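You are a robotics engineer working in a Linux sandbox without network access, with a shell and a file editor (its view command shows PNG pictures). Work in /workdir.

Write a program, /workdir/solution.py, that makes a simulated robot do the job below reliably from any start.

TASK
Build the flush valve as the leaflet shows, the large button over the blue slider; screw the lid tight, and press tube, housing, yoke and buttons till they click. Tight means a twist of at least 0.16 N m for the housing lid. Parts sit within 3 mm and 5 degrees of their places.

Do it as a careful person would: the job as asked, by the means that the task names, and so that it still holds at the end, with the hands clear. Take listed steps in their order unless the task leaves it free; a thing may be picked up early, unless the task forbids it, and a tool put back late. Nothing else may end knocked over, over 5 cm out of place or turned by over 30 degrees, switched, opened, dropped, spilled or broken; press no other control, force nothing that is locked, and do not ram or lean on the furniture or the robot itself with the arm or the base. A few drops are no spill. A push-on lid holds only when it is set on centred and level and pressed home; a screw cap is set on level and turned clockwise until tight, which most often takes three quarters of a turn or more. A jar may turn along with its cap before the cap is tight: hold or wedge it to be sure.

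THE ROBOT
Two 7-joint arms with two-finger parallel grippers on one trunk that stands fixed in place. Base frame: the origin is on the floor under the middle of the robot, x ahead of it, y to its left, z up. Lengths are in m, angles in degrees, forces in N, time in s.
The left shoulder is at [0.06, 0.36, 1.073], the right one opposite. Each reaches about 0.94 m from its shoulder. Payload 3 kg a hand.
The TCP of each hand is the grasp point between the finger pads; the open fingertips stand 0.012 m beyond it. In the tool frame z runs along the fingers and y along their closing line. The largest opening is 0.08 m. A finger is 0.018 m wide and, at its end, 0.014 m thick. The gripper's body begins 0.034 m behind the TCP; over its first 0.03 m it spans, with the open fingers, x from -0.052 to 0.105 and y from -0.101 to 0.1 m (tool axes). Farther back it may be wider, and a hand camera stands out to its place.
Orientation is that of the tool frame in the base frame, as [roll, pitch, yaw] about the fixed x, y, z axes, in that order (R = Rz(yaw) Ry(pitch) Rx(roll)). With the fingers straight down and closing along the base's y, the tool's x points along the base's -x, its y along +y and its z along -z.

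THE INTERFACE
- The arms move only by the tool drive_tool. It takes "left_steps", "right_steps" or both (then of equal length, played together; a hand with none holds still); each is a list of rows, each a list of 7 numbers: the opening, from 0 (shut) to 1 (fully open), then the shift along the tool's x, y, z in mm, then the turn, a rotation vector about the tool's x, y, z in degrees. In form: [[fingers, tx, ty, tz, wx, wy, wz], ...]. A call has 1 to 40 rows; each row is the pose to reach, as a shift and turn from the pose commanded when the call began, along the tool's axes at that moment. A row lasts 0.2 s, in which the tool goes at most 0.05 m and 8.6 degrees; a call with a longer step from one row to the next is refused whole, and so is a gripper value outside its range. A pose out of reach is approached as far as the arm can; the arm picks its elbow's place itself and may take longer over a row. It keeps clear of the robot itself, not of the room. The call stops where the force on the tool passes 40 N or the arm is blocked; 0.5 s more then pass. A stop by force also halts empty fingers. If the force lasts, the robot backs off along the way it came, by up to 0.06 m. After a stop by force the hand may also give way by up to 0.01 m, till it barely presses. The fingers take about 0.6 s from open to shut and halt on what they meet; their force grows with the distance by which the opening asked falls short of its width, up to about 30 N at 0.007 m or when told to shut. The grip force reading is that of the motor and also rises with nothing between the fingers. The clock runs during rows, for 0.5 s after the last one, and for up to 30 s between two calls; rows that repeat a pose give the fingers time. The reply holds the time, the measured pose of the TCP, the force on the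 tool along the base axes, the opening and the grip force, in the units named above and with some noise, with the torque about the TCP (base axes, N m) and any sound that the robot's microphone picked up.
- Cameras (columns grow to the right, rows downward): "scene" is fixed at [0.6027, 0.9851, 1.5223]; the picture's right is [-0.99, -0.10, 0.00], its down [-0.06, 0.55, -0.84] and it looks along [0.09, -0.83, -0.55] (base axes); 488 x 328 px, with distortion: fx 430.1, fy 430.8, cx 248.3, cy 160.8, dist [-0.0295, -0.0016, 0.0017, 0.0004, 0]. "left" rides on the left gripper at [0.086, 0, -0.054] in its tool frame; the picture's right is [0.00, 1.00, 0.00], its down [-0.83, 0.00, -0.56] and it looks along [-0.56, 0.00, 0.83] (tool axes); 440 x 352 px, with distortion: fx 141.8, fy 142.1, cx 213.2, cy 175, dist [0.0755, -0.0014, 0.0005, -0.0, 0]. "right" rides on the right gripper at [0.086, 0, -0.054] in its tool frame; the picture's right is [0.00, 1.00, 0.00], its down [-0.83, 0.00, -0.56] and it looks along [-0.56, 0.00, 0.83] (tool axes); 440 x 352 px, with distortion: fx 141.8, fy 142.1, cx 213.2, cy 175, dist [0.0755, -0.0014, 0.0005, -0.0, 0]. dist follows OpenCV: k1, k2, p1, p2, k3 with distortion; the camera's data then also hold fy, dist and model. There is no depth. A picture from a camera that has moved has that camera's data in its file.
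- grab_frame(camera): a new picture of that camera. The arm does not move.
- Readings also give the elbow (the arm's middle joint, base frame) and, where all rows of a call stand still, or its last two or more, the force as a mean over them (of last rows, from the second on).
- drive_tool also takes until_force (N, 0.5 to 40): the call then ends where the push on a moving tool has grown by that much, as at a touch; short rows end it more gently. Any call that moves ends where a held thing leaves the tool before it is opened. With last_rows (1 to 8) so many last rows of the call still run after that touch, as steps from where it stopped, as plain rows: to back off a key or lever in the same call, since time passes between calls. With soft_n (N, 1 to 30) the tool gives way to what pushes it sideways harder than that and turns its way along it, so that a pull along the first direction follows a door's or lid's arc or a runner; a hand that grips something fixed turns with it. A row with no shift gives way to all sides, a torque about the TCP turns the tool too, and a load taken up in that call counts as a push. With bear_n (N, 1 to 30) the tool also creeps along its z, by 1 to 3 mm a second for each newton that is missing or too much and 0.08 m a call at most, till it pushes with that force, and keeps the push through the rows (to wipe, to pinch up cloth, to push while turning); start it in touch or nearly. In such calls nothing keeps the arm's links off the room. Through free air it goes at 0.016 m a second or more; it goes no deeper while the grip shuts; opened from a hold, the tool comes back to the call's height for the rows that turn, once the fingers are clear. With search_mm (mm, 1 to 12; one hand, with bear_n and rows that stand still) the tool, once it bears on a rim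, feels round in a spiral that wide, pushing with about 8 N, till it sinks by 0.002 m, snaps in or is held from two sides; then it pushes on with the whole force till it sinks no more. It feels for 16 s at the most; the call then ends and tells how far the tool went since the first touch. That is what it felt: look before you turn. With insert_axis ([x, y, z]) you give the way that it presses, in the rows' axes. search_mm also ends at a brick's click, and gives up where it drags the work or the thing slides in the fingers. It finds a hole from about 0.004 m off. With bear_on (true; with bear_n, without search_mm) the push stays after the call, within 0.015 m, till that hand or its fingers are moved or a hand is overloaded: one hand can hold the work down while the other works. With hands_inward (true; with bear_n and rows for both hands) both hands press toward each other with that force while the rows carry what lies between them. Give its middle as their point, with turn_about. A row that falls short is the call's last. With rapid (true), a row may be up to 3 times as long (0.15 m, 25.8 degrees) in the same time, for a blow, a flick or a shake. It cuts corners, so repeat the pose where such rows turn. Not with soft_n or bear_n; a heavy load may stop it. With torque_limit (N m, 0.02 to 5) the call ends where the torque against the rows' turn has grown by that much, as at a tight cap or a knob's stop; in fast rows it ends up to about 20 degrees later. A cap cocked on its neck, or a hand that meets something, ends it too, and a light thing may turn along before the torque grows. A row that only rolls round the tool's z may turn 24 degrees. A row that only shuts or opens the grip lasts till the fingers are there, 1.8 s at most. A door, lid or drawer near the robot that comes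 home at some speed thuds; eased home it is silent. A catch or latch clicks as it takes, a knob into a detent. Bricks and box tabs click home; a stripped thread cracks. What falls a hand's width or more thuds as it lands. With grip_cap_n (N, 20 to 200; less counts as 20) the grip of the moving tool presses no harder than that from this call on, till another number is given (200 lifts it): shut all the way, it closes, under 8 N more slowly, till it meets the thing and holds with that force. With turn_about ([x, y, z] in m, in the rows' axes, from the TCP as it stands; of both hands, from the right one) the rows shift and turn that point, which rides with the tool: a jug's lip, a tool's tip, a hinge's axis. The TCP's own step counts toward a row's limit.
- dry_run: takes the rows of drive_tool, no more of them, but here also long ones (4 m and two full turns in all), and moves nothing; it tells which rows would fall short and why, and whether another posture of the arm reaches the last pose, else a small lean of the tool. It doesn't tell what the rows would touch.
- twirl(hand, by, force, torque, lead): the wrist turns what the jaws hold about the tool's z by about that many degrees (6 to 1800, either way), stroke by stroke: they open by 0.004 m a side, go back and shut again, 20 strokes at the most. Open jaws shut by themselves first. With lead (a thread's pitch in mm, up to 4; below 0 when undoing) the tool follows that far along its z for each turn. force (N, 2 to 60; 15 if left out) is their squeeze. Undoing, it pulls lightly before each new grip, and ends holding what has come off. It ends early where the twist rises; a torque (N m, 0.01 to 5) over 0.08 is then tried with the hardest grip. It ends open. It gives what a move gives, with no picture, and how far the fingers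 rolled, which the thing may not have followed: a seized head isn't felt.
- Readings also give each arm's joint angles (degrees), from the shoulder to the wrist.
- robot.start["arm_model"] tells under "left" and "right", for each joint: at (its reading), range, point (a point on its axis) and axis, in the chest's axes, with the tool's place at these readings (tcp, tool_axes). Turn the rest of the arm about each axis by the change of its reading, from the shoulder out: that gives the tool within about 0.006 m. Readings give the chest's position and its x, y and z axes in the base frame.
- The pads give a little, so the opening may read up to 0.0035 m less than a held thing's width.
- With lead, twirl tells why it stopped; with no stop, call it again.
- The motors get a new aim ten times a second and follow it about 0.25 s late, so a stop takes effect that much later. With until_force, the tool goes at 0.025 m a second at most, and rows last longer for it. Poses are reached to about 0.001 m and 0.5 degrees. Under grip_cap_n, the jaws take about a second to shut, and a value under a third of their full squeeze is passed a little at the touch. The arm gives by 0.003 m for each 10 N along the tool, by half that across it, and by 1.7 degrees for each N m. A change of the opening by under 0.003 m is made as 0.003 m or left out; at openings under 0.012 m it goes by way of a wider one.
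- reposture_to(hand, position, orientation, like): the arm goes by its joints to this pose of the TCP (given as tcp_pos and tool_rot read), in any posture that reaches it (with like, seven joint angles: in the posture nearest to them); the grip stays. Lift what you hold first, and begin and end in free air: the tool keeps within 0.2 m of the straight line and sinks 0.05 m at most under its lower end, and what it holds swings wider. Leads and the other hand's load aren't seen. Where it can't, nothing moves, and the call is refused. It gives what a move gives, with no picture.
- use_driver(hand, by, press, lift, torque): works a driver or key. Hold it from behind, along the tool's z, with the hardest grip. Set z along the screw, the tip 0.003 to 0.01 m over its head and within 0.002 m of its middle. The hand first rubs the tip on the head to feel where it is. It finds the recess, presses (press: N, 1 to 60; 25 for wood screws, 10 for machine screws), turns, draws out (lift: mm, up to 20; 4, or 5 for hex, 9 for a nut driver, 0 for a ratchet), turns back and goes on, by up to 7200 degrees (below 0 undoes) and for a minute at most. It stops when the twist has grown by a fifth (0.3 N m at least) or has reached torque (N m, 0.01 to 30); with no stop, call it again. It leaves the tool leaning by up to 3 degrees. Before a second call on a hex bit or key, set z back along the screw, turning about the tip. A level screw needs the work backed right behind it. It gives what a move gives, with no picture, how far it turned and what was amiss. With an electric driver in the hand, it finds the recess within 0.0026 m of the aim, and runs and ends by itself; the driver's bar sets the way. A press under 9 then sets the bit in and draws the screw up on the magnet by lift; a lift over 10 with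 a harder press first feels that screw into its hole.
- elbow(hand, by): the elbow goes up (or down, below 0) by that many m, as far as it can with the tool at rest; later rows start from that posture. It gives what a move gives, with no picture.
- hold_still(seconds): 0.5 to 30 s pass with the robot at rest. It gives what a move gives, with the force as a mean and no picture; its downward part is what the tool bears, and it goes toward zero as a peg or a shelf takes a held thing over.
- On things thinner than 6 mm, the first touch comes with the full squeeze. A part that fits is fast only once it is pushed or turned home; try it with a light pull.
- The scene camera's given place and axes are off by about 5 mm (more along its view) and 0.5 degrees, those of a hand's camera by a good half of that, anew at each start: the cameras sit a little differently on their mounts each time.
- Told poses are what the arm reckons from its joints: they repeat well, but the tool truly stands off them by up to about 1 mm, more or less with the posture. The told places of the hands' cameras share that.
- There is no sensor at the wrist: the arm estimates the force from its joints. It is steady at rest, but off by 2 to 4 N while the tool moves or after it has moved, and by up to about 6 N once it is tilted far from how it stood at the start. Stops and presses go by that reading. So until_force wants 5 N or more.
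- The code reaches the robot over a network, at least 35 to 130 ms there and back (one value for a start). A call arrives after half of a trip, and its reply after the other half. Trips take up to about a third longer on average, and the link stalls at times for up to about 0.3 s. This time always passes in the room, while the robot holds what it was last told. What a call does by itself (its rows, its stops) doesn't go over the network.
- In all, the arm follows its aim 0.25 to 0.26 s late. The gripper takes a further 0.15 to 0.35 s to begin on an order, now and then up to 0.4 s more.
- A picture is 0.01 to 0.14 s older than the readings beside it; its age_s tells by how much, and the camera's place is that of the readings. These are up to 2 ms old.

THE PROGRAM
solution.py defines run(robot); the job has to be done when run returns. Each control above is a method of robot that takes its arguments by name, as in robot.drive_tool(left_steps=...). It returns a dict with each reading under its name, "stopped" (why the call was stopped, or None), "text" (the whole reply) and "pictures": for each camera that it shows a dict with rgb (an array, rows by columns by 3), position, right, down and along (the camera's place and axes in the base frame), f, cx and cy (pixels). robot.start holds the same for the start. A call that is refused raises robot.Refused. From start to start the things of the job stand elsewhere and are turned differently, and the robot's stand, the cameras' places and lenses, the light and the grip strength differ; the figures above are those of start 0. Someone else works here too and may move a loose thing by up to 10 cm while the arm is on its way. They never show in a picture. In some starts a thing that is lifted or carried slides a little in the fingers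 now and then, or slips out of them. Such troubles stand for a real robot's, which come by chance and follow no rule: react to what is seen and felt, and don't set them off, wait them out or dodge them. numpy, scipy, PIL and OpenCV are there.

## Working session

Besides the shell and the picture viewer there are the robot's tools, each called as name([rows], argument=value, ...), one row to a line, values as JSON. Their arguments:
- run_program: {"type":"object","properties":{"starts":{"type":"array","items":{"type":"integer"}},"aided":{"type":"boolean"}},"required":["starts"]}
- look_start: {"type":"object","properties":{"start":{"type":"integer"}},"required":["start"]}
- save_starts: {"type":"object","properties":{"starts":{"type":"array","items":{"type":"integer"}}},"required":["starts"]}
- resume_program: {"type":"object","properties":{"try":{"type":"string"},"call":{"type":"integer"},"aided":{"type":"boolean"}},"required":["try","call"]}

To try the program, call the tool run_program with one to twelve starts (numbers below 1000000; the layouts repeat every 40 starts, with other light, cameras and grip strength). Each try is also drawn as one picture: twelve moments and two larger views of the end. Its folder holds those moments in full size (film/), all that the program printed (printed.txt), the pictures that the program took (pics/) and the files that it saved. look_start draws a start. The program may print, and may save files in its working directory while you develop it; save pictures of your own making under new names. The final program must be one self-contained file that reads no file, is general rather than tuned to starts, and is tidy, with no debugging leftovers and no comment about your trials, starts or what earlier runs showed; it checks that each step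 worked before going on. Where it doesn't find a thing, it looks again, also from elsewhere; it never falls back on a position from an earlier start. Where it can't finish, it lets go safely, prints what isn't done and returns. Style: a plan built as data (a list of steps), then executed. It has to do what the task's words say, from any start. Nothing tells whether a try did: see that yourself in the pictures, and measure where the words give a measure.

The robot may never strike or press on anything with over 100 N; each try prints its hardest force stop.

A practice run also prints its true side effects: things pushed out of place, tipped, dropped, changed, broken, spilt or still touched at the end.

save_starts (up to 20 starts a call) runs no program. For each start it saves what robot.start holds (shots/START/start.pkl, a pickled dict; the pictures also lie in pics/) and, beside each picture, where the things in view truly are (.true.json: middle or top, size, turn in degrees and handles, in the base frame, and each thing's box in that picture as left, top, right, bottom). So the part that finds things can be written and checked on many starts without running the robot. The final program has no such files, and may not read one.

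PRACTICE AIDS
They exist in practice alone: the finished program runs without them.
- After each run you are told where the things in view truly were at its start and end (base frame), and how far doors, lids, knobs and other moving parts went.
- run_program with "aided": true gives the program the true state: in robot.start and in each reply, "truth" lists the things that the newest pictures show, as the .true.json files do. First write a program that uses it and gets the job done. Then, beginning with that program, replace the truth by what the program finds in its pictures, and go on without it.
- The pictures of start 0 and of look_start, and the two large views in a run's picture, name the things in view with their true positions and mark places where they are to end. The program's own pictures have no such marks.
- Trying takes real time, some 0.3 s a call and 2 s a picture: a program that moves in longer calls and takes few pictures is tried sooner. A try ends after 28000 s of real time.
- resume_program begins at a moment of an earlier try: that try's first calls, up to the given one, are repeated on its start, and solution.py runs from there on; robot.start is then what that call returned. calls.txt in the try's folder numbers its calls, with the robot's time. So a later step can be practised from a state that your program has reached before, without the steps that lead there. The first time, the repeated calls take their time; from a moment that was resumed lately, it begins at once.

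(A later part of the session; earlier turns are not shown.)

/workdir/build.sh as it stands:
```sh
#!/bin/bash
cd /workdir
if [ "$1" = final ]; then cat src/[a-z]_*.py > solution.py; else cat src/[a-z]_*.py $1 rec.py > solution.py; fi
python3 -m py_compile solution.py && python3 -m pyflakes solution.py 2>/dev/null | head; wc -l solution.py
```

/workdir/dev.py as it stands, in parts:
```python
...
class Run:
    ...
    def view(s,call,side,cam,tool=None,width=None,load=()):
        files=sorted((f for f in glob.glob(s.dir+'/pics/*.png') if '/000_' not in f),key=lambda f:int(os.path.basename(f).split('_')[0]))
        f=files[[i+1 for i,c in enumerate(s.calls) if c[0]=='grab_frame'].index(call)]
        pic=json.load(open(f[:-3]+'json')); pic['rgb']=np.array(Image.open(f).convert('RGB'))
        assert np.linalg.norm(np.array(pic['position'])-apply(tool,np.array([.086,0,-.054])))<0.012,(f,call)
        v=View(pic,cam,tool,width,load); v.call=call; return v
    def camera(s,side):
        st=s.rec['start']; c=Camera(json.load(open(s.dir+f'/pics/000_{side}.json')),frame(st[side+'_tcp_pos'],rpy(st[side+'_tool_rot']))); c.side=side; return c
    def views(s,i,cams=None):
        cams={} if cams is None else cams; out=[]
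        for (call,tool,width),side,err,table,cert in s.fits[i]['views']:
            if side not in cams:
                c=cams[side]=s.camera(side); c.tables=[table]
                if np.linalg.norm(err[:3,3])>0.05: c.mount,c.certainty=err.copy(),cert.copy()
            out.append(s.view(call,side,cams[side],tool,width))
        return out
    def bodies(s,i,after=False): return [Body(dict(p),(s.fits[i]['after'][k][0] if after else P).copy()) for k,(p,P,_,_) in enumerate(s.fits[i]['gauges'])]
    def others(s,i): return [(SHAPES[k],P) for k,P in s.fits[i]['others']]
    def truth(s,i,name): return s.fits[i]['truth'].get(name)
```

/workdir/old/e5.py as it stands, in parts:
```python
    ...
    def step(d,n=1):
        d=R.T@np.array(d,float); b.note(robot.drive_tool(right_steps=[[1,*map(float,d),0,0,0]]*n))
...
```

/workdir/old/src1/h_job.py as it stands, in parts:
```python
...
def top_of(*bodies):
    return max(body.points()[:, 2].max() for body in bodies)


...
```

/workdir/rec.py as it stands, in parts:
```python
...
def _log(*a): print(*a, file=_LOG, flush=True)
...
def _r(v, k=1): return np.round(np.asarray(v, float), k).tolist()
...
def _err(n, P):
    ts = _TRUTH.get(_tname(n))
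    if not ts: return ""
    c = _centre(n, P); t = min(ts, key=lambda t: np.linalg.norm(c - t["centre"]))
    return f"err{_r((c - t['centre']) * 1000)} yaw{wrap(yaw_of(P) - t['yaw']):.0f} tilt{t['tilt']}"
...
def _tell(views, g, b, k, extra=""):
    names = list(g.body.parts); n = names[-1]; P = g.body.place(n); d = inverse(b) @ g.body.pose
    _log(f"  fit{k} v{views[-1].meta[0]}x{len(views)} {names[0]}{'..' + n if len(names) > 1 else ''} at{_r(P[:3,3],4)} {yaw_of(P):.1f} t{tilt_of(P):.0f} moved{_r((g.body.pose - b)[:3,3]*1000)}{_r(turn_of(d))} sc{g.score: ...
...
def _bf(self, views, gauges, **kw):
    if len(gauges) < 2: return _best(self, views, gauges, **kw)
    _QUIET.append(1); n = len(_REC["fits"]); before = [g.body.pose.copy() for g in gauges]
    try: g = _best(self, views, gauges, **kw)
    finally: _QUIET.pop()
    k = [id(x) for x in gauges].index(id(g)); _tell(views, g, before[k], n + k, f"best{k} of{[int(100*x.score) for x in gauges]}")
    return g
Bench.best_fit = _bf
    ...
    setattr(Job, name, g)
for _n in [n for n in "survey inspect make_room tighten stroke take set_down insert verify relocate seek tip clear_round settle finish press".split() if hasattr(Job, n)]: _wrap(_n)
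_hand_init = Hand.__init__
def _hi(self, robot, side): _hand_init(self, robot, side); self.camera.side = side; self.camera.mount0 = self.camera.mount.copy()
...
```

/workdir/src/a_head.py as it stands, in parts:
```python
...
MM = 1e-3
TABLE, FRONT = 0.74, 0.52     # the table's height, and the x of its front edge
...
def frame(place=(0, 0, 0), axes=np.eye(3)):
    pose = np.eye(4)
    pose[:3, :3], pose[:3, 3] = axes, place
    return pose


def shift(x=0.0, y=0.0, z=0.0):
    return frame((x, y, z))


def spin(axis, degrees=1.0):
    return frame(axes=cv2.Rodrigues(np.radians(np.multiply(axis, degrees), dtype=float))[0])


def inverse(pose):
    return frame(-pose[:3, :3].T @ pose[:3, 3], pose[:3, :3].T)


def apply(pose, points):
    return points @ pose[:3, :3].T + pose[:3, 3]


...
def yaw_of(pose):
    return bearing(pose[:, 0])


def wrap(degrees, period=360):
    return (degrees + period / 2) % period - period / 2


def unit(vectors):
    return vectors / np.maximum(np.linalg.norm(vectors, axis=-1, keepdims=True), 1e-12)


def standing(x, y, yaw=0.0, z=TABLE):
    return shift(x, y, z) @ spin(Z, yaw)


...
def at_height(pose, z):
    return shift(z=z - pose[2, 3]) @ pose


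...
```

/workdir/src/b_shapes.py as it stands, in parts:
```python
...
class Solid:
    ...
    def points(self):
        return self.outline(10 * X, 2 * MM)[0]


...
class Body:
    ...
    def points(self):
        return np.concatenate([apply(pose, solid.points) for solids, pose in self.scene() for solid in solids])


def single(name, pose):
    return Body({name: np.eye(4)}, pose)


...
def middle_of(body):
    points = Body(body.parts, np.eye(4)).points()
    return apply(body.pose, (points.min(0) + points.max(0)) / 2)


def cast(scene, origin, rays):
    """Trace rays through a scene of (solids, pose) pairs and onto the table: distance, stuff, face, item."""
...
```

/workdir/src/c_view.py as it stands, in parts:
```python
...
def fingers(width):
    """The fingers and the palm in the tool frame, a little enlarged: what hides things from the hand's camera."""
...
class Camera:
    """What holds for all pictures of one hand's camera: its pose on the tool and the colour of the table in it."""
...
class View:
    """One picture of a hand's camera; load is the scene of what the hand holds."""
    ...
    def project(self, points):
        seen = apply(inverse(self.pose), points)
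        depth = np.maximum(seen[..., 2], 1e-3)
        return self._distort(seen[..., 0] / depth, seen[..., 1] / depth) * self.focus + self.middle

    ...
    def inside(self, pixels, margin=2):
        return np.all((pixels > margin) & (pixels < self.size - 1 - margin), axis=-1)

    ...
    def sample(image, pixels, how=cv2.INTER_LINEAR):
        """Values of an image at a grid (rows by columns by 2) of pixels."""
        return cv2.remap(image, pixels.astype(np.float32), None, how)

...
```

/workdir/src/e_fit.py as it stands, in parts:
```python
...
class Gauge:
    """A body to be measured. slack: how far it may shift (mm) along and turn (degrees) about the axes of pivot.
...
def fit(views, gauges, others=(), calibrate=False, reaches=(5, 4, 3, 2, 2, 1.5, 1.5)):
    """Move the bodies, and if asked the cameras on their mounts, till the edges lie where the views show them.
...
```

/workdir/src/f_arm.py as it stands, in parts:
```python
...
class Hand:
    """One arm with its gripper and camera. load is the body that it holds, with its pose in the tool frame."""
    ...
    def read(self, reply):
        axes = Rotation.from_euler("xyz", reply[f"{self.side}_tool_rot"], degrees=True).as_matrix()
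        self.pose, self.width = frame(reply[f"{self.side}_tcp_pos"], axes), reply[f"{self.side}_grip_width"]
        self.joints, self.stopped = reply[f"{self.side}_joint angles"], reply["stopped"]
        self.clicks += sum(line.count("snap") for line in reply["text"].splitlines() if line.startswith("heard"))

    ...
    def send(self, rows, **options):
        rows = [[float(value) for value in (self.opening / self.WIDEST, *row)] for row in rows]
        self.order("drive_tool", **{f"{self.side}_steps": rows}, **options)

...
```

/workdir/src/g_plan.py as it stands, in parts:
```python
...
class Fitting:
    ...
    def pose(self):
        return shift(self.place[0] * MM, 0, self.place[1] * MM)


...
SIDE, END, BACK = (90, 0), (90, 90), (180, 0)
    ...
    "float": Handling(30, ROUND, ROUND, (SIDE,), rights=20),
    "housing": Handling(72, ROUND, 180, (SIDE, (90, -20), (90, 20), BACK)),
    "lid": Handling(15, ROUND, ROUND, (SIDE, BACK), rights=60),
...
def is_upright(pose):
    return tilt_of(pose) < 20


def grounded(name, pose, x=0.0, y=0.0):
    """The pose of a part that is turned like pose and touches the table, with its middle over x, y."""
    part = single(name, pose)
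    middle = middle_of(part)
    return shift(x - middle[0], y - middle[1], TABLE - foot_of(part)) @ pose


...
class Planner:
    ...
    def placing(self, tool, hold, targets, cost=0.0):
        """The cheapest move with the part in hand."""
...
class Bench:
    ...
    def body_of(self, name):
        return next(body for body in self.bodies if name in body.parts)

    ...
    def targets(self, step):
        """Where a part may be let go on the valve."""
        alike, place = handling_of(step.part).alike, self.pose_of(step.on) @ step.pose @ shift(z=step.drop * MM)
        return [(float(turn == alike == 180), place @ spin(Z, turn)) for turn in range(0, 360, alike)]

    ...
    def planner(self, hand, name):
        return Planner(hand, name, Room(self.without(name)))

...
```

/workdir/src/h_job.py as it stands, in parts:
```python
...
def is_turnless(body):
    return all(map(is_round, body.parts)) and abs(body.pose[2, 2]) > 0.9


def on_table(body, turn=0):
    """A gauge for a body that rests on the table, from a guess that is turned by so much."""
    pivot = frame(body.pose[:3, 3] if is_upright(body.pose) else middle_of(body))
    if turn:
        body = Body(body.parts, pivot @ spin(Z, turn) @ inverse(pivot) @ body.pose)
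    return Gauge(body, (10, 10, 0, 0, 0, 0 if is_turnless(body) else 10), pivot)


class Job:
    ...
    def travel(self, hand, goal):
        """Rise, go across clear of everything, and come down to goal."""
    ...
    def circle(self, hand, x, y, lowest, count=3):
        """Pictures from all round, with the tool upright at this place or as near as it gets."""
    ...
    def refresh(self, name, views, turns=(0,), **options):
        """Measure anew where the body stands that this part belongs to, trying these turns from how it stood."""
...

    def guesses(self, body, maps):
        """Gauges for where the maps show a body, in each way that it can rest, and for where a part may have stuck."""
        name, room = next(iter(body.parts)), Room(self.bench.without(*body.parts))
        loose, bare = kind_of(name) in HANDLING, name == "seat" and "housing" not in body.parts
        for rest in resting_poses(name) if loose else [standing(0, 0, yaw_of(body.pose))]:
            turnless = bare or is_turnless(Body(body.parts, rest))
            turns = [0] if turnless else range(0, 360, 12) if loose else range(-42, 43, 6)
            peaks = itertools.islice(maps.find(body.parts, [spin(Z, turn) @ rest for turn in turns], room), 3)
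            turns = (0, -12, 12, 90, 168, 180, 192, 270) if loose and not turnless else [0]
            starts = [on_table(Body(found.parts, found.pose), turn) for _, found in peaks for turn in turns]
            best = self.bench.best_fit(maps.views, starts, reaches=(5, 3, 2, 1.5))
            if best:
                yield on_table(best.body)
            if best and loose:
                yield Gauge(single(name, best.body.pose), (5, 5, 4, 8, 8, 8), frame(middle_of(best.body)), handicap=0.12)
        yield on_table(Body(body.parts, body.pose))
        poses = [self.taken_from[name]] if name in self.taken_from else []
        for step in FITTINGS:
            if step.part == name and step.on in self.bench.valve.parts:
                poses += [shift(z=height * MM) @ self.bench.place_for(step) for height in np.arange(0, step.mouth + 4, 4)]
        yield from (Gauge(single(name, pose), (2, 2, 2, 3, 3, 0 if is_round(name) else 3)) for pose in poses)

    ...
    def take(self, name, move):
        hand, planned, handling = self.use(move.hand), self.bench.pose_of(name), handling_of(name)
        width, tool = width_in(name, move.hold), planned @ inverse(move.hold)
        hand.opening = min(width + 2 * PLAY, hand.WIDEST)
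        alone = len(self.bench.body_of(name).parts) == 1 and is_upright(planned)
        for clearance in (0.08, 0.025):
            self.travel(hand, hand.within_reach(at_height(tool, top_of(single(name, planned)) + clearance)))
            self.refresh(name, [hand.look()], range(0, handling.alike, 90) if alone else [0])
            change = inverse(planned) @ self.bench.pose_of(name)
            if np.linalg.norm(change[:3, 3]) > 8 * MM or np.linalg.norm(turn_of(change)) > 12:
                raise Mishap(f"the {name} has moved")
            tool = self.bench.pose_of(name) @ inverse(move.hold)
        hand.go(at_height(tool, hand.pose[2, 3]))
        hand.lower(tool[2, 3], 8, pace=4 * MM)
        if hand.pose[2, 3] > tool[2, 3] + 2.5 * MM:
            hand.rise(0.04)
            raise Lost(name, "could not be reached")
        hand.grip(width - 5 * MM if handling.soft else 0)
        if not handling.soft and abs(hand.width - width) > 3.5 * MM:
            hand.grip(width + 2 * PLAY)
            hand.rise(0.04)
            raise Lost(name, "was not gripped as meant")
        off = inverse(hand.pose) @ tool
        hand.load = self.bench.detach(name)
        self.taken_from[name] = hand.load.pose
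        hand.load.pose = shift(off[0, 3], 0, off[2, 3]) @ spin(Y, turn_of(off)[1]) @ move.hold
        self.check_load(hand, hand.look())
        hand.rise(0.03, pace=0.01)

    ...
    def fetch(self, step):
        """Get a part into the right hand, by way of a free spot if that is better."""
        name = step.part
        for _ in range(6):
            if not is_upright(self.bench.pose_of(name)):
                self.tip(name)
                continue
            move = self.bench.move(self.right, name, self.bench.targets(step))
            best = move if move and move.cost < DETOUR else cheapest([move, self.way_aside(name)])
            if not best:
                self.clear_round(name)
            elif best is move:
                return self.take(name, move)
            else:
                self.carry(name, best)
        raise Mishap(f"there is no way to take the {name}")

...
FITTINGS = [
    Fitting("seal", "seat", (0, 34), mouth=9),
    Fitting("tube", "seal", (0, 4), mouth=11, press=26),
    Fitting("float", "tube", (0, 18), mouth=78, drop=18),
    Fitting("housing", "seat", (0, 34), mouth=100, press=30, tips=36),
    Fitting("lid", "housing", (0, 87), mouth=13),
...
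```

```bash
cd /workdir && for s in 0 1; do grep -v "^   #" runs/025_start$s/trace.txt | cut -c1-210 | awk '/===== yoke/,/MISHAP/' ; done; grep -v "^   #" runs/025_start0/trace.txt | cut -c1-210 | awk '/===== small/,/===== tube/' | grep -v "SEEK\|SET" | awk '!/fit/ || /best/ || /x1/' | tail -42
```

```text
===== yoke
RELOCATE yoke cpu15
SEEK    cpu15
  fit1 v36x4 yoke at[0.6524, -0.4688, 0.74] -59.8 t0 moved[0.0, -0.4, 0.0][0.0, 0.0, 0.2] sc0.79 err[-0.6, 0.2, 0.4] yaw0 tilt0 best0 of[78, 78, 78, 20, 74, 73, 74, 20, 46, 39, 43, 31, 39, 44, 41, 29, 46, 39, 3
  fit30 v36x4 yoke at[0.6587, -0.4655, 0.7497] -60.2 t63 moved[0.8, -0.6, 0.0][-0.0, -0.2, -0.1] sc0.52 err[-3.9, -2.0, 3.3] yaw-0 tilt0 best5 of[49, 40, 46, 26, 41, 51, 44, 23, 41, 35, 41, 19, 38, 35, 31, 25, 
  fit54 v36x4 yoke at[0.6586, -0.4656, 0.7497] 119.6 t63 moved[0.7, -0.8, 0.0][0.0, 0.4, -0.2] sc0.50 err[-4.0, -2.0, 3.3] yaw180 tilt0 best5 of[49, 41, 47, 21, 42, 49, 42, 24, 41, 32, 41, 19, 37, 35, 36, 24, 4
  fit78 v36x4 yoke at[0.6512, -0.4696, 0.7648] -60.4 t180 moved[-1.1, -1.2, 0.0][0.0, -0.0, 0.4] sc0.40 err[-1.8, -0.6, 0.4] yaw-0 tilt0 best5 of[40, 37, 33, 13, 37, 40, 33, 12, 32, 24, 32, 18, 24, 32, 31, 18, 
  fit97 v36x4 yoke at[0.6524, -0.4688, 0.74] -59.8 t0 moved[-0.0, -0.0, 0.0][0.0, 0.0, -0.0] sc0.79 err[-0.6, 0.2, 0.4] yaw0 tilt0 best0 of[78, 80, 51, 56, 50, 55, 44, 56, 78]
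SEEK    cpu31
  fit111 v44x4 yoke at[0.6528, -0.469, 0.74] -59.7 t0 moved[0.4, -0.2, 0.0][0.0, 0.0, 0.3] sc0.76 err[-0.2, 0.0, 0.4] yaw0 tilt0 best5 of[69, 46, 45, 26, 46, 75, 48, 26, 38, 33, 32, 25, 34, 41, 33, 23, 39, 32, 
  fit130 v44x4 yoke at[0.6359, -0.4786, 0.7497] 120.0 t63 moved[-0.9, -0.3, 0.0][0.0, 0.0, 0.0] sc0.40 err[-7.5, -4.1, 3.3] yaw-180 tilt0 best0 of[39, 34, 33, 21, 30, 34, 31, 20, 32, 31, 27, 25, 27, 29, 27, 21,
  fit154 v44x4 yoke at[0.6359, -0.4786, 0.7497] -59.9 t63 moved[-0.9, -0.3, 0.0][-0.0, -0.1, 0.0] sc0.39 err[-7.6, -4.0, 3.3] yaw0 tilt0 best0 of[39, 33, 33, 21, 31, 35, 31, 22, 32, 32, 27, 23, 27, 29, 27, 22, 
  fit183 v44x4 yoke at[0.6555, -0.4679, 0.7648] 119.1 t180 moved[-0.8, -1.1, 0.0][0.0, -0.0, 0.9] sc0.38 err[2.5, 1.1, 0.4] yaw179 tilt0 best5 of[37, 29, 28, 17, 29, 37, 28, 16, 26, 25, 25, 18, 25, 26, 25, 18, 
  fit210 v44x4 yoke at[0.6528, -0.469, 0.74] -59.7 t0 moved[0.4, -0.2, 0.0][0.0, 0.0, 0.1] sc0.75 err[-0.2, 0.0, 0.4] yaw0 tilt0 best8 of[74, 78, 39, 44, 40, 45, 36, 39, 75]
TAKE yoke right cost 0.0 lean 30 cpu50
  fit213 v47x1 yoke at[0.6527, -0.4682, 0.74] 120.2 t0 moved[-0.1, 0.7, 0.0][0.0, 0.0, -0.0] sc0.84 err[-0.3, 0.8, 0.4] yaw-180 tilt0 best2 of[81, 16, 83, 16]
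  fit215 v47x1 yoke at[0.6527, -0.4682, 0.74] 120.3 t0 moved[0.0, -0.0, 0.0][0.0, 0.0, 0.0] sc0.83 err[-0.3, 0.8, 0.4] yaw-180 tilt0 
!!MISHAP the yoke has moved
===== yoke
RELOCATE yoke cpu174
SEEK    cpu174
  fit1341 v276x4 yoke at[0.7427, -0.4349, 0.74] -73.4 t0 moved[-0.1, 0.3, 0.0][0.0, 0.0, 10.6] sc0.87 err[-0.3, 0.1, 0.4] yaw1 tilt0 best4 of[81, 81, 81, 14, 86, 86, 86, 11, 43, 41, 39, 20, 35, 40, 32, 20, 37, 
  fit1366 v276x4 yoke at[0.7491, -0.4331, 0.7497] -73.9 t63 moved[-0.1, -1.3, 0.0][0.0, -1.6, -0.8] sc0.44 err[-4.5, -1.2, 3.3] yaw0 tilt0 best5 of[36, 38, 37, 19, 39, 43, 38, 14, 37, 31, 34, 15, 28, 23, 31, 16
  fit1390 v276x4 yoke at[0.7488, -0.4332, 0.7497] 106.1 t63 moved[-0.4, -1.4, 0.0][-0.0, 1.7, -0.9] sc0.41 err[-4.8, -1.2, 3.3] yaw-180 tilt0 best5 of[40, 39, 40, 18, 39, 41, 37, 14, 35, 28, 35, 14, 27, 22, 30,
  fit1414 v276x4 yoke at[0.7426, -0.4349, 0.7648] -73.4 t180 moved[-0.1, 0.3, 0.0][-0.0, -0.0, 1.4] sc0.49 err[-0.4, 0.1, 0.4] yaw1 tilt0 best5 of[48, 47, 33, 10, 46, 48, 34, 10, 30, 25, 35, 14, 25, 30, 35, 15,
  fit1441 v276x4 yoke at[0.7427, -0.4349, 0.74] -73.4 t0 moved[-0.0, 0.3, 0.0][0.0, 0.0, 0.3] sc0.87 err[-0.3, 0.1, 0.4] yaw1 tilt0 best8 of[86, 87, 45, 49, 42, 48, 48, 48, 86]
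SEEK    cpu191
  fit1447 v284x4 yoke at[0.7428, -0.435, 0.74] -73.7 t0 moved[0.1, -0.1, 0.0][0.0, 0.0, -1.7] sc0.69 err[-0.2, -0.0, 0.4] yaw0 tilt0 best5 of[64, 63, 40, 12, 68, 68, 43, 13, 39, 33, 28, 13, 29, 35, 27, 12, 34, 
  fit1474 v284x4 yoke at[0.7659, -0.447, 0.7497] -73.2 t63 moved[0.7, -1.5, 0.0][0.0, -1.1, -0.6] sc0.35 err[12.3, -15.2, 3.3] yaw1 tilt0 best8 of[30, 28, 28, 16, 27, 31, 25, 14, 35, 26, 27, 12, 21, 20, 21, 13,
  fit1498 v284x4 yoke at[0.766, -0.4469, 0.7497] 106.6 t63 moved[0.8, -1.5, 0.0][0.0, 1.2, -0.6] sc0.37 err[12.4, -15.1, 3.3] yaw-179 tilt0 best8 of[31, 28, 28, 15, 28, 32, 24, 14, 36, 26, 28, 11, 20, 20, 20, 1
  fit1519 v284x4 yoke at[0.745, -0.4337, 0.7648] -72.2 t180 moved[0.3, -0.8, 0.0][0.0, -0.0, 0.2] sc0.34 err[2.0, 1.3, 0.4] yaw2 tilt0 best5 of[34, 28, 28, 10, 28, 34, 28, 10, 24, 18, 24, 11, 18, 24, 24, 11, 28
  fit1538 v284x4 yoke at[0.7428, -0.435, 0.74] -73.7 t0 moved[0.0, 0.0, 0.0][0.0, 0.0, 0.0] sc0.69 err[-0.2, -0.0, 0.4] yaw0 tilt0 best0 of[68, 68, 33, 36, 35, 37, 35, 30, 68]
TAKE yoke right cost 0.0 lean 30 cpu207
  fit1547 v288x1 yoke at[0.7425, -0.4349, 0.74] -73.4 t0 moved[-0.3, 0.1, 0.0][0.0, 0.0, 0.2] sc0.83 err[-0.5, 0.1, 0.4] yaw1 tilt0 best0 of[82, 19, 70, 23]
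  fit1551 v288x1 yoke at[0.7425, -0.4349, 0.74] -73.4 t0 moved[0.0, -0.0, 0.0][0.0, 0.0, -0.0] sc0.82 err[-0.5, 0.1, 0.4] yaw1 tilt0 
  fit1554 v290x1 yoke at[0.7427, -0.4348, 0.74] 106.6 t0 moved[0.2, 0.1, 0.0][0.0, 0.0, 0.0] sc0.71 err[-0.3, 0.2, 0.4] yaw-179 tilt0 best2 of[67, 16, 71, 15]
  fit1556 v290x1 yoke at[0.7425, -0.4348, 0.74] 106.9 t0 moved[-0.2, -0.1, 0.0][0.0, 0.0, 0.2] sc0.73 err[-0.5, 0.2, 0.4] yaw-179 tilt0 
!!MISHAP the yoke has moved
  fit628 v110x1 small button at[0.7055, -0.2041, 0.74] -74.0 t0 moved[-0.0, -0.0, 0.0][0.0, 0.0, 0.0] sc0.82 err[-1.5, 0.9, -0.1] yaw-0 tilt0 
  fit629 v112x1 small button at[0.7053, -0.204, 0.74] -73.5 t0 moved[-0.2, 0.1, 0.0][0.0, 0.0, 0.5] sc0.77 err[-1.7, 1.0, -0.1] yaw0 tilt0 best0 of[77, 26]
  fit631 v112x1 small button at[0.7053, -0.204, 0.74] -73.5 t0 moved[-0.0, -0.0, 0.0][0.0, 0.0, 0.0] sc0.75 err[-1.7, 1.0, -0.1] yaw0 tilt0 
  fit632 v116x1 small button at[0.7051, -0.2035, 0.7401] -73.2 t1 moved[-0.0, 0.0, 0.1][-0.5, 0.0, 0.0] sc0.79 err[-1.8, 0.5, 0.1] yaw1 tilt0 
TAKE small button right cost 0.0 lean 30 cpu83
  fit633 v124x1 small button at[0.6835, -0.2137, 0.74] -75.6 t0 moved[0.5, 0.4, 0.0][0.0, 0.0, -0.5] sc0.79 err[-0.5, 1.3, -0.0] yaw0 tilt0 best0 of[79, 38]
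  fit635 v124x1 small button at[0.6835, -0.2137, 0.74] -75.6 t0 moved[-0.0, 0.0, 0.0][0.0, 0.0, 0.0] sc0.80 err[-0.5, 1.3, -0.0] yaw0 tilt0 
  fit636 v126x1 small button at[0.6837, -0.2136, 0.74] -76.0 t0 moved[0.2, 0.2, 0.0][0.0, 0.0, -0.4] sc0.86 err[-0.3, 1.4, -0.0] yaw-0 tilt0 best0 of[86, 51]
  fit638 v126x1 small button at[0.6837, -0.2135, 0.74] -76.3 t0 moved[0.0, 0.0, 0.0][0.0, 0.0, -0.3] sc0.85 err[-0.3, 1.5, -0.0] yaw-0 tilt0 
  fit639 v130x1 small button at[0.6839, -0.2135, 0.7406] -76.5 t0 moved[0.0, -0.0, 0.6][0.0, 0.3, -0.0] sc0.63 err[-1.1, 1.4, 0.5] yaw-0 tilt0 
RELOCATE small button cpu83
  fit641 v143x4 small button at[0.6975, -0.2298, 0.74] 100.0 t0 moved[0.0, -0.2, 0.0][0.0, 0.0, 16.0] sc0.58 err[-0.5, 1.2, -1.0] yaw-101 tilt90 best1 of[57, 57, 56, 27, 57, 57, 56, 27, 23, 28, 29, 24, 28, 23, 
  fit666 v143x4 small button at[0.6948, -0.2215, 0.7541] 17.2 t90 moved[0.9, 0.0, 0.0][0.0, -6.8, -0.0] sc0.62 err[-0.6, 1.0, 4.1] yaw176 tilt90 best2 of[56, 57, 61, 44, 59, 57, 58, 37, 27, 19, 24, 41, 36, 41, 
  fit690 v143x4 small button at[0.6995, -0.2389, 0.75] -121.3 t90 moved[-1.6, -1.1, 0.0][-10.3, -0.0, -0.0] sc0.78 err[-0.6, 0.8, 0.0] yaw38 tilt90 best2 of[75, 78, 78, 39, 66, 68, 69, 31, 47, 34, 45, 38, 37, 5
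  fit713 v143x4 small button at[0.6975, -0.2301, 0.7579] 101.7 t180 moved[0.0, -0.5, 0.0][0.0, 0.0, -5.7] sc0.90 err[-0.5, 0.9, -1.1] yaw-99 tilt90 best1 of[89, 89, 88, 30, 89, 89, 88, 30, 48, 36, 47, 26, 36, 4
  fit742 v143x4 small button at[0.6976, -0.2301, 0.7579] 102.6 t180 moved[0.0, -0.0, 0.0][-0.0, 0.0, -0.8] sc0.89 err[-0.4, 0.9, -1.1] yaw-98 tilt90 best6 of[58, 60, 59, 58, 78, 75, 88, 88, 27, 16]
  fit748 v151x4 small button at[0.6972, -0.2289, 0.74] 100.7 t0 moved[-0.4, 1.2, 0.0][0.0, 0.0, -19.3] sc0.44 err[-0.8, 2.1, -1.1] yaw-100 tilt90 best2 of[43, 42, 44, 17, 42, 43, 44, 17, 30, 28, 23, 15, 28, 30,
  fit764 v151x4 small button at[0.6976, -0.2204, 0.7541] 13.6 t90 moved[3.7, 1.5, 0.0][0.0, -10.4, -0.0] sc0.48 err[1.7, 1.9, 4.1] yaw173 tilt90 best2 of[45, 42, 47, 31, 45, 45, 39, 34, 32, 25, 35, 42, 46, 40, 
  fit782 v151x4 small button at[0.6989, -0.2386, 0.75] -125.1 t90 moved[1.3, 0.5, 0.0][9.9, 0.0, 0.0] sc0.81 err[-0.7, 1.2, 0.0] yaw34 tilt90 best4 of[61, 61, 61, 32, 81, 79, 78, 37, 28, 24, 31, 41, 52, 46, 41,
  fit804 v151x4 small button at[0.6972, -0.2291, 0.7579] 100.5 t180 moved[-0.4, 1.0, 0.0][0.0, -0.0, 19.5] sc0.70 err[-0.8, 1.9, -1.1] yaw-100 tilt90 best2 of[69, 68, 70, 26, 68, 69, 70, 26, 50, 46, 47, 19, 46,
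  fit830 v151x4 small button at[0.699, -0.2386, 0.75] -124.1 t90 moved[0.1, 0.0, 0.0][0.9, 0.0, 0.0] sc0.82 err[-0.7, 1.2, 0.0] yaw35 tilt90 best4 of[42, 52, 45, 52, 81, 84, 66, 76, 66, 8]
TIP small button cpu94
TAKE small button right cost 8.5 lean 30 cpu95
  fit836 v154x1 small button at[0.6987, -0.2391, 0.75] -124.0 t90 moved[-0.3, -0.6, 0.0][0.1, 0.0, 0.0] sc0.57 err[-1.0, 0.6, 0.0] yaw35 tilt90 
  fit837 v156x1 small button at[0.6991, -0.239, 0.75] -123.5 t90 moved[0.5, 0.2, 0.0][0.5, 0.0, 0.0] sc0.69 err[-0.6, 0.8, 0.0] yaw35 tilt90 
  fit838 v160x1 small button at[0.6989, -0.239, 0.7499] -111.8 t90 moved[-0.0, 0.0, -0.1][-0.0, 0.1, 0.0] sc0.69 err[-0.8, 0.7, -1.1] yaw-93 tilt90 
TAKE small button right cost 7.0 lean 24 cpu95
  fit839 v169x1 small button at[0.7875, -0.491, 0.7501] -57.5 t90 moved[-0.5, 0.5, 0.0][-0.2, -0.0, 0.0] sc0.74 err[-1.3, 0.2, 0.1] yaw-159 tilt90 
  fit840 v171x1 small button at[0.7872, -0.4914, 0.7501] -55.5 t90 moved[-0.3, -0.4, 0.0][2.0, 0.0, -0.0] sc0.78 err[-1.3, -0.2, 0.1] yaw-157 tilt90 
  fit841 v175x1 small button at[0.7871, -0.4914, 0.7508] -64.9 t90 moved[-0.0, -0.1, 0.7][0.0, -0.1, -0.0] sc0.76 err[-0.4, -0.3, -0.2] yaw27 tilt90 
RELOCATE small button cpu95
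  fit847 v189x4 small button at[0.7874, -0.4979, 0.74] -101.3 t0 moved[-0.3, -0.2, 0.0][0.0, 0.0, -5.3] sc0.95 err[-0.6, 0.1, -0.0] yaw180 tilt0 best5 of[94, 94, 94, 62, 94, 94, 94, 62, 12, 14, 16, 11, 14, 12, 
  fit867 v189x4 small button at[0.7847, -0.5049, 0.7541] 159.4 t90 moved[0.7, 1.0, 0.0][0.0, 3.4, 0.0] sc0.51 err[-0.1, 1.5, 5.1] yaw80 tilt0 best1 of[47, 50, 46, 44, 44, 47, 47, 37, 35, 36, 32, 24, 21, 18, 19,
  fit890 v189x4 small button at[0.7855, -0.5065, 0.75] -146.8 t90 moved[-0.3, 0.0, 0.0][0.2, 0.0, 0.0] sc0.56 err[-0.7, 0.3, 1.0] yaw134 tilt0 best0 of[56, 54, 51, 45, 51, 52, 54, 50, 27, 25, 17, 29, 34, 28, 25
  fit920 v189x4 small button at[0.7873, -0.4979, 0.7579] -99.9 t180 moved[-0.4, -0.2, 0.0][0.0, -0.0, 15.9] sc0.91 err[-0.7, 0.1, -0.0] yaw-179 tilt0 best6 of[90, 90, 91, 40, 90, 90, 91, 40, 31, 35, 49, 32, 35,
  fit946 v189x4 small button at[0.7874, -0.4979, 0.74] 78.1 t0 moved[-0.2, 1.8, 0.0][0.0, 0.0, -1.2] sc0.95 err[-0.6, 0.1, -0.0] yaw-1 tilt0 best8 of[94, 97, 46, 52, 56, 59, 88, 95, 94, 59]
  fit952 v198x4 small button at[0.7877, -0.4977, 0.74] -101.7 t0 moved[0.3, 0.3, 0.0][0.0, 0.0, 6.3] sc0.91 err[-0.3, 0.3, -0.0] yaw179 tilt0 best4 of[90, 90, 90, 54, 90, 90, 90, 54, 35, 36, 34, 15, 35, 34, 32,
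  fit964 v198x4 small button at[0.7893, -0.5072, 0.7541] 171.7 t90 moved[1.7, -0.5, 0.0][-0.0, 3.7, 0.0] sc0.42 err[2.6, -0.3, 5.1] yaw93 tilt0 best0 of[41, 39, 39, 27, 40, 40, 38, 35]
  fit977 v198x4 small button at[0.786, -0.507, 0.75] -146.0 t90 moved[0.5, -0.3, 0.0][1.0, 0.0, 0.0] sc0.54 err[-0.3, -0.2, 1.0] yaw135 tilt0 best5 of[47, 47, 48, 31, 50, 54, 51, 39, 20, 22, 21, 24, 25, 25, 24,
  fit998 v198x4 small button at[0.7877, -0.4977, 0.7579] 78.6 t180 moved[0.3, 0.2, 0.0][0.0, -0.0, 17.4] sc0.85 err[-0.3, 0.3, -0.0] yaw-0 tilt0 best2 of[84, 84, 85, 27, 84, 84, 85, 27, 38, 38, 35, 13, 38, 38, 
  fit1028 v198x4 small button at[0.7877, -0.4976, 0.74] 78.4 t0 moved[0.3, 0.3, 0.0][0.0, 0.0, 0.3] sc0.90 err[-0.3, 0.4, -0.0] yaw-1 tilt0 best8 of[90, 93, 42, 43, 55, 51, 84, 93, 90, 54]
===== tube
```

```bash
cd /workdir && cat > t14.py <<'EOF'
from dev import *
import pickle
data=[]
for run in sorted(os.path.basename(d) for d in glob.glob('runs/02[1245]_start*')):
    try: r=Run(run)
    except Exception as e: continue
    seen=set()
    cams={}
    # calibrate on the survey
    vs=r.views(0,cams)
    if not any(np.linalg.norm(v[2][:3,3])>0.05 for v in r.fits[0]['views']) or True:
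        gs=[]
        for b,(p,P,sl,piv) in zip(r.bodies(0),r.fits[0]['gauges']):
            g=Gauge(b); g.slack=sl; g.pivot=piv.copy(); gs.append(g)
        fit(vs,gs,r.others(0),calibrate=True)
    y=[g.body for g in gs if 'yoke' in g.body.parts][0]; t=r.truth(0,'button yoke') or r.truth(0,'yoke')
    if t: data.append((run,'survey',vs,y.pose@spin(Z,180*round(wrap(t[0]['yaw']-yaw_of(y.pose))/180))))
    for i,f in enumerate(r.fits):
        parts,P,slack,piv=f['gauges'][0]; key=f['views'][0][0][0]
        if list(parts)==['yoke'] and key not in seen and abs(P[2,3]-TABLE)<1e-4 and slack[2]==0:
            t=r.truth(i,'yoke')
            if not t or t[0]['tilt']>2: continue
            seen.add(key); v=r.views(i,cams)
            if len(v)>4: continue
            g=on_table(single('yoke',standing(*t[0]['centre'][:2],t[0]['yaw']))); fit(v,[g],r.others(i))
            data.append((run,f'v{key}',v,g.body.pose))
for d in data:
    for v in d[2]: v.__dict__.pop('colours',None); v.__dict__.pop('shares',None)
pickle.dump([(a,b,[dict(v.__dict__,camera=dict(v.camera.__dict__),hand=None) |{'width':v.hand[0][1].at[1]} for v in vs],P) for a,b,vs,P in data],open('tmp/yoke.pkl','wb'))
print(len(data),[(d[0][-7:],d[1],len(d[2])) for d in data])
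ims=[]
for run,tag,vs,P in [d for d in data if len(d[2])==1][:48]:
    v=vs[0]; g=np.stack(np.meshgrid(np.arange(-45,45,.45),np.arange(-27,27,.45),[24.8]),-1)[:,:,0]*MM
    ims.append(np.uint8(np.clip(v.sample(v.rgb,v.project(apply(P,g)),cv2.INTER_CUBIC)*1.1,0,255)))
ims+= [ims[0]*0]*(-len(ims)%6)
Image.fromarray(np.vstack([np.hstack(ims[k:k+6]) for k in range(0,len(ims),6)])).save('tmp/a.png')
EOF
python3 t14.py 2>&1 | tail -5 | cut -c1-600
```

```text
41 [('start45', 'survey', 12), ('start46', 'survey', 12), ('start50', 'survey', 12), ('start53', 'survey', 12), ('start54', 'survey', 12), ('start54', 'v421', 1), ('start54', 'v423', 1), ('start55', 'survey', 12), ('start55', 'v399', 1), ('start55', 'v401', 1), ('start56', 'survey', 12), ('start57', 'survey', 12), ('start58', 'survey', 12), ('start59', 'survey', 12), ('start59', 'v407', 1), ('start59', 'v409', 1), ('start60', 'survey', 12), ('start60', 'v369', 1), ('start60', 'v371', 1), ('_start0', 'survey', 12), ('_start0', 'v588', 1), ('_start1', 'survey', 12), ('_start1', 'v777', 1), ('_st
```

View /workdir/tmp/a.png

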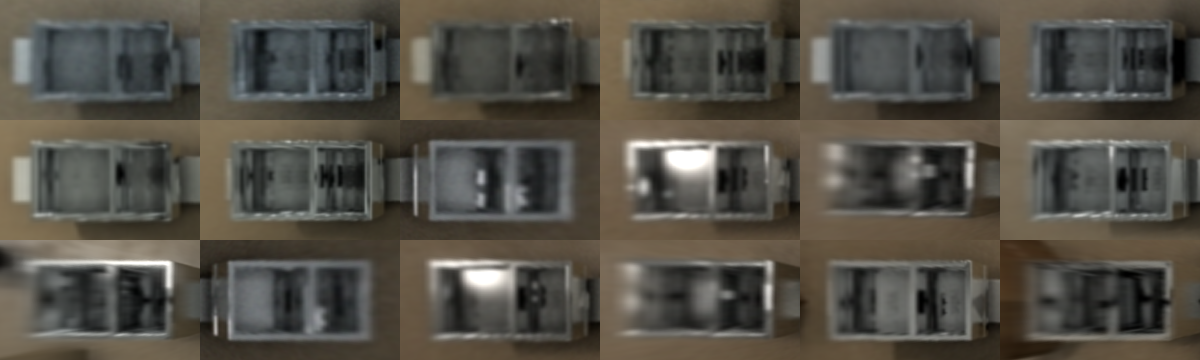

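```bash
cd /workdir && cat > t15.py <<'EOF'
from dev import *
import pickle
data=pickle.load(open('tmp/yoke.pkl','rb')); D=[]
for a,b,vs,P in data:
    out=[]
    for d in vs:
        v=View.__new__(View); v.__dict__.update(d); c=Camera.__new__(Camera); c.__dict__.update(d['camera']); v.camera=c; v.hand=(fingers(0.08),v.tool); out.append(v)
    D.append((a,b,out,P))
if __name__=='__main__':
  ims=[]
  for run,tag,vs,P in [d for d in D if len(d[2])>1]:
    g=apply(P,np.stack(np.meshgrid(np.arange(-45,45,.45),np.arange(-27,27,.45),[24.8]),-1)[:,:,0]*MM); tot=0;W=0; res=[]
    for v in vs:
        c=apply(P,Z*24.8*MM); w=unit(v.eye-c)[2]**4*v.inside(v.project(c),10)*(cast([v.hand],v.eye,unit(c-v.eye)[None])[3][0]<0)*(np.linalg.norm(v.eye-c)<0.33)
        if not w: continue
        im=np.log(v.sample(v.rgb,v.project(g),cv2.INTER_CUBIC).mean(2).clip(1)+10); tot=tot+w*im; W+=w
        p=im[35:85].mean(0); at=lambda x:np.interp(x,np.arange(-45,45,.45),p)
        res.append([2*at(5.5*s)-at(2*s)-at(9*s) for s in (1,-1)])
    res=np.array(res); print(run,tag,len(res),np.round(res.mean(0),2),np.round(np.abs(res).mean(0),2))
    m=tot/W; ims.append(np.uint8(np.clip((m-m[30:90,40:160].mean())*300+128,0,255)))
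  ims+= [ims[0]*0]*(-len(ims)%6)
  Image.fromarray(np.vstack([np.hstack(ims[k:k+6]) for k in range(0,len(ims),6)])).save('tmp/a.png')
EOF
python3 t15.py
```

```text
021_start45 survey 4 [ 0.57 -0.02] [0.57 0.09]
021_start46 survey 4 [ 0.56 -0.  ] [0.56 0.12]
021_start50 survey 4 [0.44 0.07] [0.44 0.07]
022_start53 survey 2 [0.83 0.23] [0.83 0.23]
022_start54 survey 4 [ 0.49 -0.02] [0.49 0.1 ]
022_start55 survey 2 [1.22 0.14] [1.22 0.14]
022_start56 survey 4 [0.62 0.02] [0.62 0.08]
022_start57 survey 4 [0.66 0.13] [0.66 0.13]
022_start58 survey 3 [0.85 0.09] [0.85 0.09]
022_start59 survey 4 [0.51 0.06] [0.51 0.06]
022_start60 survey 4 [0.68 0.08] [0.68 0.08]
024_start0 survey 3 [0.72 0.09] [0.72 0.09]
024_start1 survey 4 [0.62 0.08] [0.62 0.08]
024_start2 survey 3 [0.95 0.06] [0.95 0.06]
025_start0 survey 3 [0.71 0.09] [0.71 0.09]
025_start0 v30 4 [0.68 0.03] [0.68 0.03]
025_start0 v38 4 [0.96 0.14] [0.96 0.14]
025_start1 survey 4 [0.61 0.06] [0.61 0.06]
025_start1 v270 4 [0.5  0.05] [0.5  0.05]
025_start1 v278 4 [0.73 0.14] [0.73 0.14]
025_start3 survey 4 [0.65 0.07] [0.65 0.07]
025_start3 v126 4 [0.57 0.04] [0.57 0.04]
025_start3 v134 4 [0.97 0.1 ] [0.97 0.1 ]
```

View /workdir/tmp/a.png

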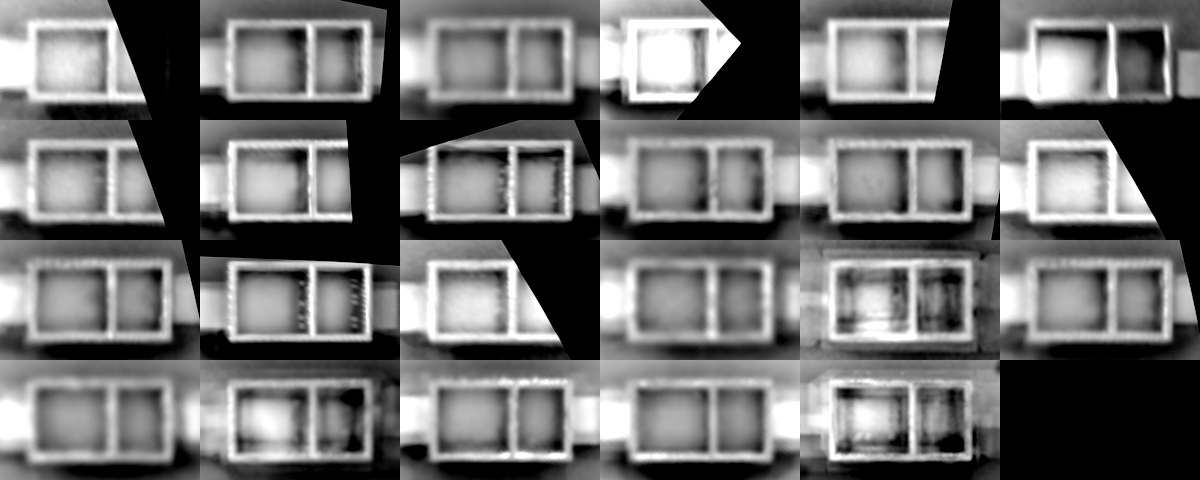

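```bash
cd /workdir && grep -B14 -A3 "slipped" runs/025_start1/trace.txt | cut -c1-200; python3 - <<'EOF'
from dev import *
for t in (115,117,119,121):
  for turn in (90,):
    P=grounded('housing',spin(X,t)@spin(Z,turn)); pts=single('housing',P).points(); low=pts[pts[:,2]<TABLE+0.0008]
    print(t,turn,middle_of(single('housing',P)),np.unique(np.round(low[:,1],2)))
EOF
```

```text
   #338 t796 r n1 {'hand': 'right', 'by': 0.15} p[0.6372, -0.1108, 0.7986] F[0.5, -0.3, -1.5] Tz0.12 w0.0352 q39,17,-18,36,-169  
   #339 t800 r n20  p[0.6372, -0.1103, 0.8399] F[0.0, -0.5, -0.3] Tz0.2 w0.0422 q32,-4,3,38,-58  
   #340 t804 r n17  p[0.637, -0.1113, 0.8396] F[-0.2, -0.1, 0.2] Tz0.0 w0.0422 q36,-28,24,41,52  
   #341 t806 r n7  p[0.6375, -0.11, 0.84] F[0.8, 0.3, 0.5] Tz0.08 w0.0422 q37,-31,28,42,72  
  fit1938 v342x1 small button at[0.641, -0.1191, 0.75] -111.6 t90 moved[-0.0, -0.4, 0.0][-0.2, -0.0, -0.0] sc0.77 err[-0.6, 0.1, 0.0] yaw-98 tilt90 
   #343 t809 r n8  p[0.638, -0.1113, 0.7854] F[-0.3, -0.6, 1.1] Tz0.01 w0.0422 q43,-27,31,38,70  
  fit1939 v344x1 small button at[0.6413, -0.1184, 0.75] -110.8 t90 moved[0.3, 0.6, 0.0][0.7, 0.0, 0.0] sc0.79 err[-0.4, 0.7, 0.0] yaw-97 tilt90 
   #345 t810 r n3  p[0.6377, -0.1098, 0.7856] F[0.0, -0.7, 1.0] Tz0.12 w0.0422 q43,-27,31,37,70  
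   #346 t812 r n8 {'until_force': 8} p[0.6369, -0.11, 0.7534] F[0.3, -1.7, 1.3] Tz-0.08 w0.0422 q47,-25,32,35,69  
   #347 t814 r n1  p[0.6371, -0.1099, 0.7537] F[-0.5, -0.6, -0.4] Tz0.14 w0.0285 q47,-26,33,36,69  
  fit1940 v348x1 small button at[0.6411, -0.1188, 0.7506] 42.4 t90 moved[0.1, -0.2, 0.6][0.0, -0.1, -0.0] sc0.84 err[-0.6, 0.4, -0.5] yaw-49 tilt90 
   #349 t816 r n6  p[0.6371, -0.1097, 0.784] F[0.5, -1.2, 0.2] Tz-0.04 w0.0285 q44,-28,31,38,70  
SET_DOWN   cpu232
   #350 t819 r n20  p[0.6152, -0.1173, 0.7835] F[1.1, -0.7, 0.7] Tz0.03 w0.0 q37,-11,13,30,-8  S 15 the held thing left the tool; the commanded pose is now
!!MISHAP the small button has slipped out of the fingers
RELOCATE small button cpu232
SETTLE  cpu232
   #351 t820 r n1  p[0.615, -0.1176, 0.7839] F[0.6, -1.2, 1.2] Tz0.06 w0.0352 q37,-11,13,30,-8  
115 90 [0.         0.         0.78527643] [0.02]
117 90 [0.         0.         0.78447544] [0.02]
119 90 [0.         0.         0.78380083] [-0.03  0.03]
121 90 [0.         0.         0.78470846] [-0.03]
```

```bash
cd /workdir && python3 - <<'EOF'
p='/workdir/src/g_plan.py'; s=open(p).read()
s=s.replace('(SIDE, (90, -20), (90, 20), BACK)','(SIDE, (90, -20), (90, 20), (52, 90), (119, 90), BACK)')
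open(p,'w').write(s)
p='/workdir/src/h_job.py'; s=open(p).read()
s=s.replace('''            if best:
                yield on_table(best.body)
''','''            if best:
                yield on_table(best.body, handicap=0 if is_upright(rest) else 0.05)
''')
s=s.replace('''def on_table(body, turn=0):''','''def on_table(body, turn=0, handicap=0.0):''')
s=s.replace('''    return Gauge(body, (10, 10, 0, 0, 0, 0 if is_turnless(body) else 10), pivot)
''','''    return Gauge(body, (10, 10, 0, 0, 0, 0 if is_turnless(body) else 10), pivot, handicap)


def divider_contrast(views, pose):
    """How much brighter the wall between the yoke's two pockets is than its surroundings, were the yoke at pose."""
    points = np.stack(np.meshgrid([2, 5.5, 9], np.arange(-11, 12), [24.8]), -1)[:, :, 0] * MM
    levels = [np.log(view.sample(view.rgb, view.project(apply(pose, points)), cv2.INTER_CUBIC).clip(0) + 10) for view in views]
    return np.mean(levels, (0, 1, 3)) @ (-1, 2, -1)
''')
s=s.replace('frame(middle_of(best.body)), handicap=0.12)','frame(middle_of(best.body)), handicap=0.15)')
s=s.replace('''    def guesses(self, body, maps):''','''    def face_yoke(self):
        """See at which end the yoke has its large pocket."""
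        yoke = self.bench.body_of("yoke")
        views = self.circle(self.right, *yoke.pose[:2, 3], top_of(yoke) + 0.06, 4)
        self.refresh("yoke", views)
        yoke.pose = max(yoke.pose, yoke.pose @ spin(Z, 180), key=lambda pose: divider_contrast(views, pose))

    def guesses(self, body, maps):''')
s=s.replace("range(0, handling.alike, 90) if alone else [0])","(0, 90) if alone and handling.alike > 90 else [0])")
s=s.replace('''            move = self.bench.move(self.right, name, self.bench.targets(step))
            best =''','''            if name == "yoke":
                self.face_yoke()
            move = self.bench.move(self.right, name, self.bench.targets(step))
            best =''')
open(p,'w').write(s)
p='/workdir/rec.py'; s=open(p).read()
s=s.replace('relocate seek tip','face_yoke relocate seek tip')
s=s.replace('''    k = [id(x) for x in gauges].index(id(g)); _tell(''','''    k = [id(x) for x in gauges].index(id(g))
    if not (len(gauges) % 8 == 0 and "reaches" in kw and len(views) > 3): _tell(''')
s=s.replace('''_hand_init = Hand.__init__''','''_dc = divider_contrast
def divider_contrast(views, pose):
    c = _dc(views, pose); _log(f"  divider {c:.2f} {_err('yoke', pose)}"); return c
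_hand_init = Hand.__init__''')
open(p,'w').write(s)
EOF
cat > exp/slip.py <<'EOF'


# dev: let chosen parts slip out of the fingers on their way to the valve
_plain_run, _send, _insert, _SLIP = run, Hand.send, Job.insert, {}
def _ins(self, step):
    if _SLIP.pop(step.part, None):
        hand = self.right
        move = self.bench.planner(hand, step.part).placing(hand.pose, hand.load.pose, self.bench.targets(step))
        goal = shift(z=(step.mouth + 12 - step.drop) * MM) @ move.target @ inverse(hand.load.pose)
        up = at_height(hand.pose, max(goal[2, 3], hand.pose[2, 3]) + 0.02)
        share = _SLIP["rng"].uniform(0.1, 0.55)
        mid = frame(share * (goal - up)[:3, 3] * (1, 1, 0)) @ up
        self.travel(hand, mid)
        _log("!!INJECT", step.part, _r(mid[:3, 3], 3))
        hand.robot.drive_tool(right_steps=[[(hand.width + 0.008) / 0.08, 0, 0, 0, 0, 0, 0]] * 3)
        hand.opening = 0
        hand.send([np.zeros(6)] * 6)
    return _insert(self, step)
Job.insert = _ins
def run(robot):
    rng = np.random.default_rng(int(robot.start["pictures"]["scene"]["rgb"].sum()))
    _SLIP.update({FITTINGS[k].part: 1 for k in rng.permutation(12)[:4]}); print("slips", list(_SLIP)); _SLIP["rng"] = rng
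    _plain_run(robot)
EOF
./build.sh
```

```text
1601 solution.py
```

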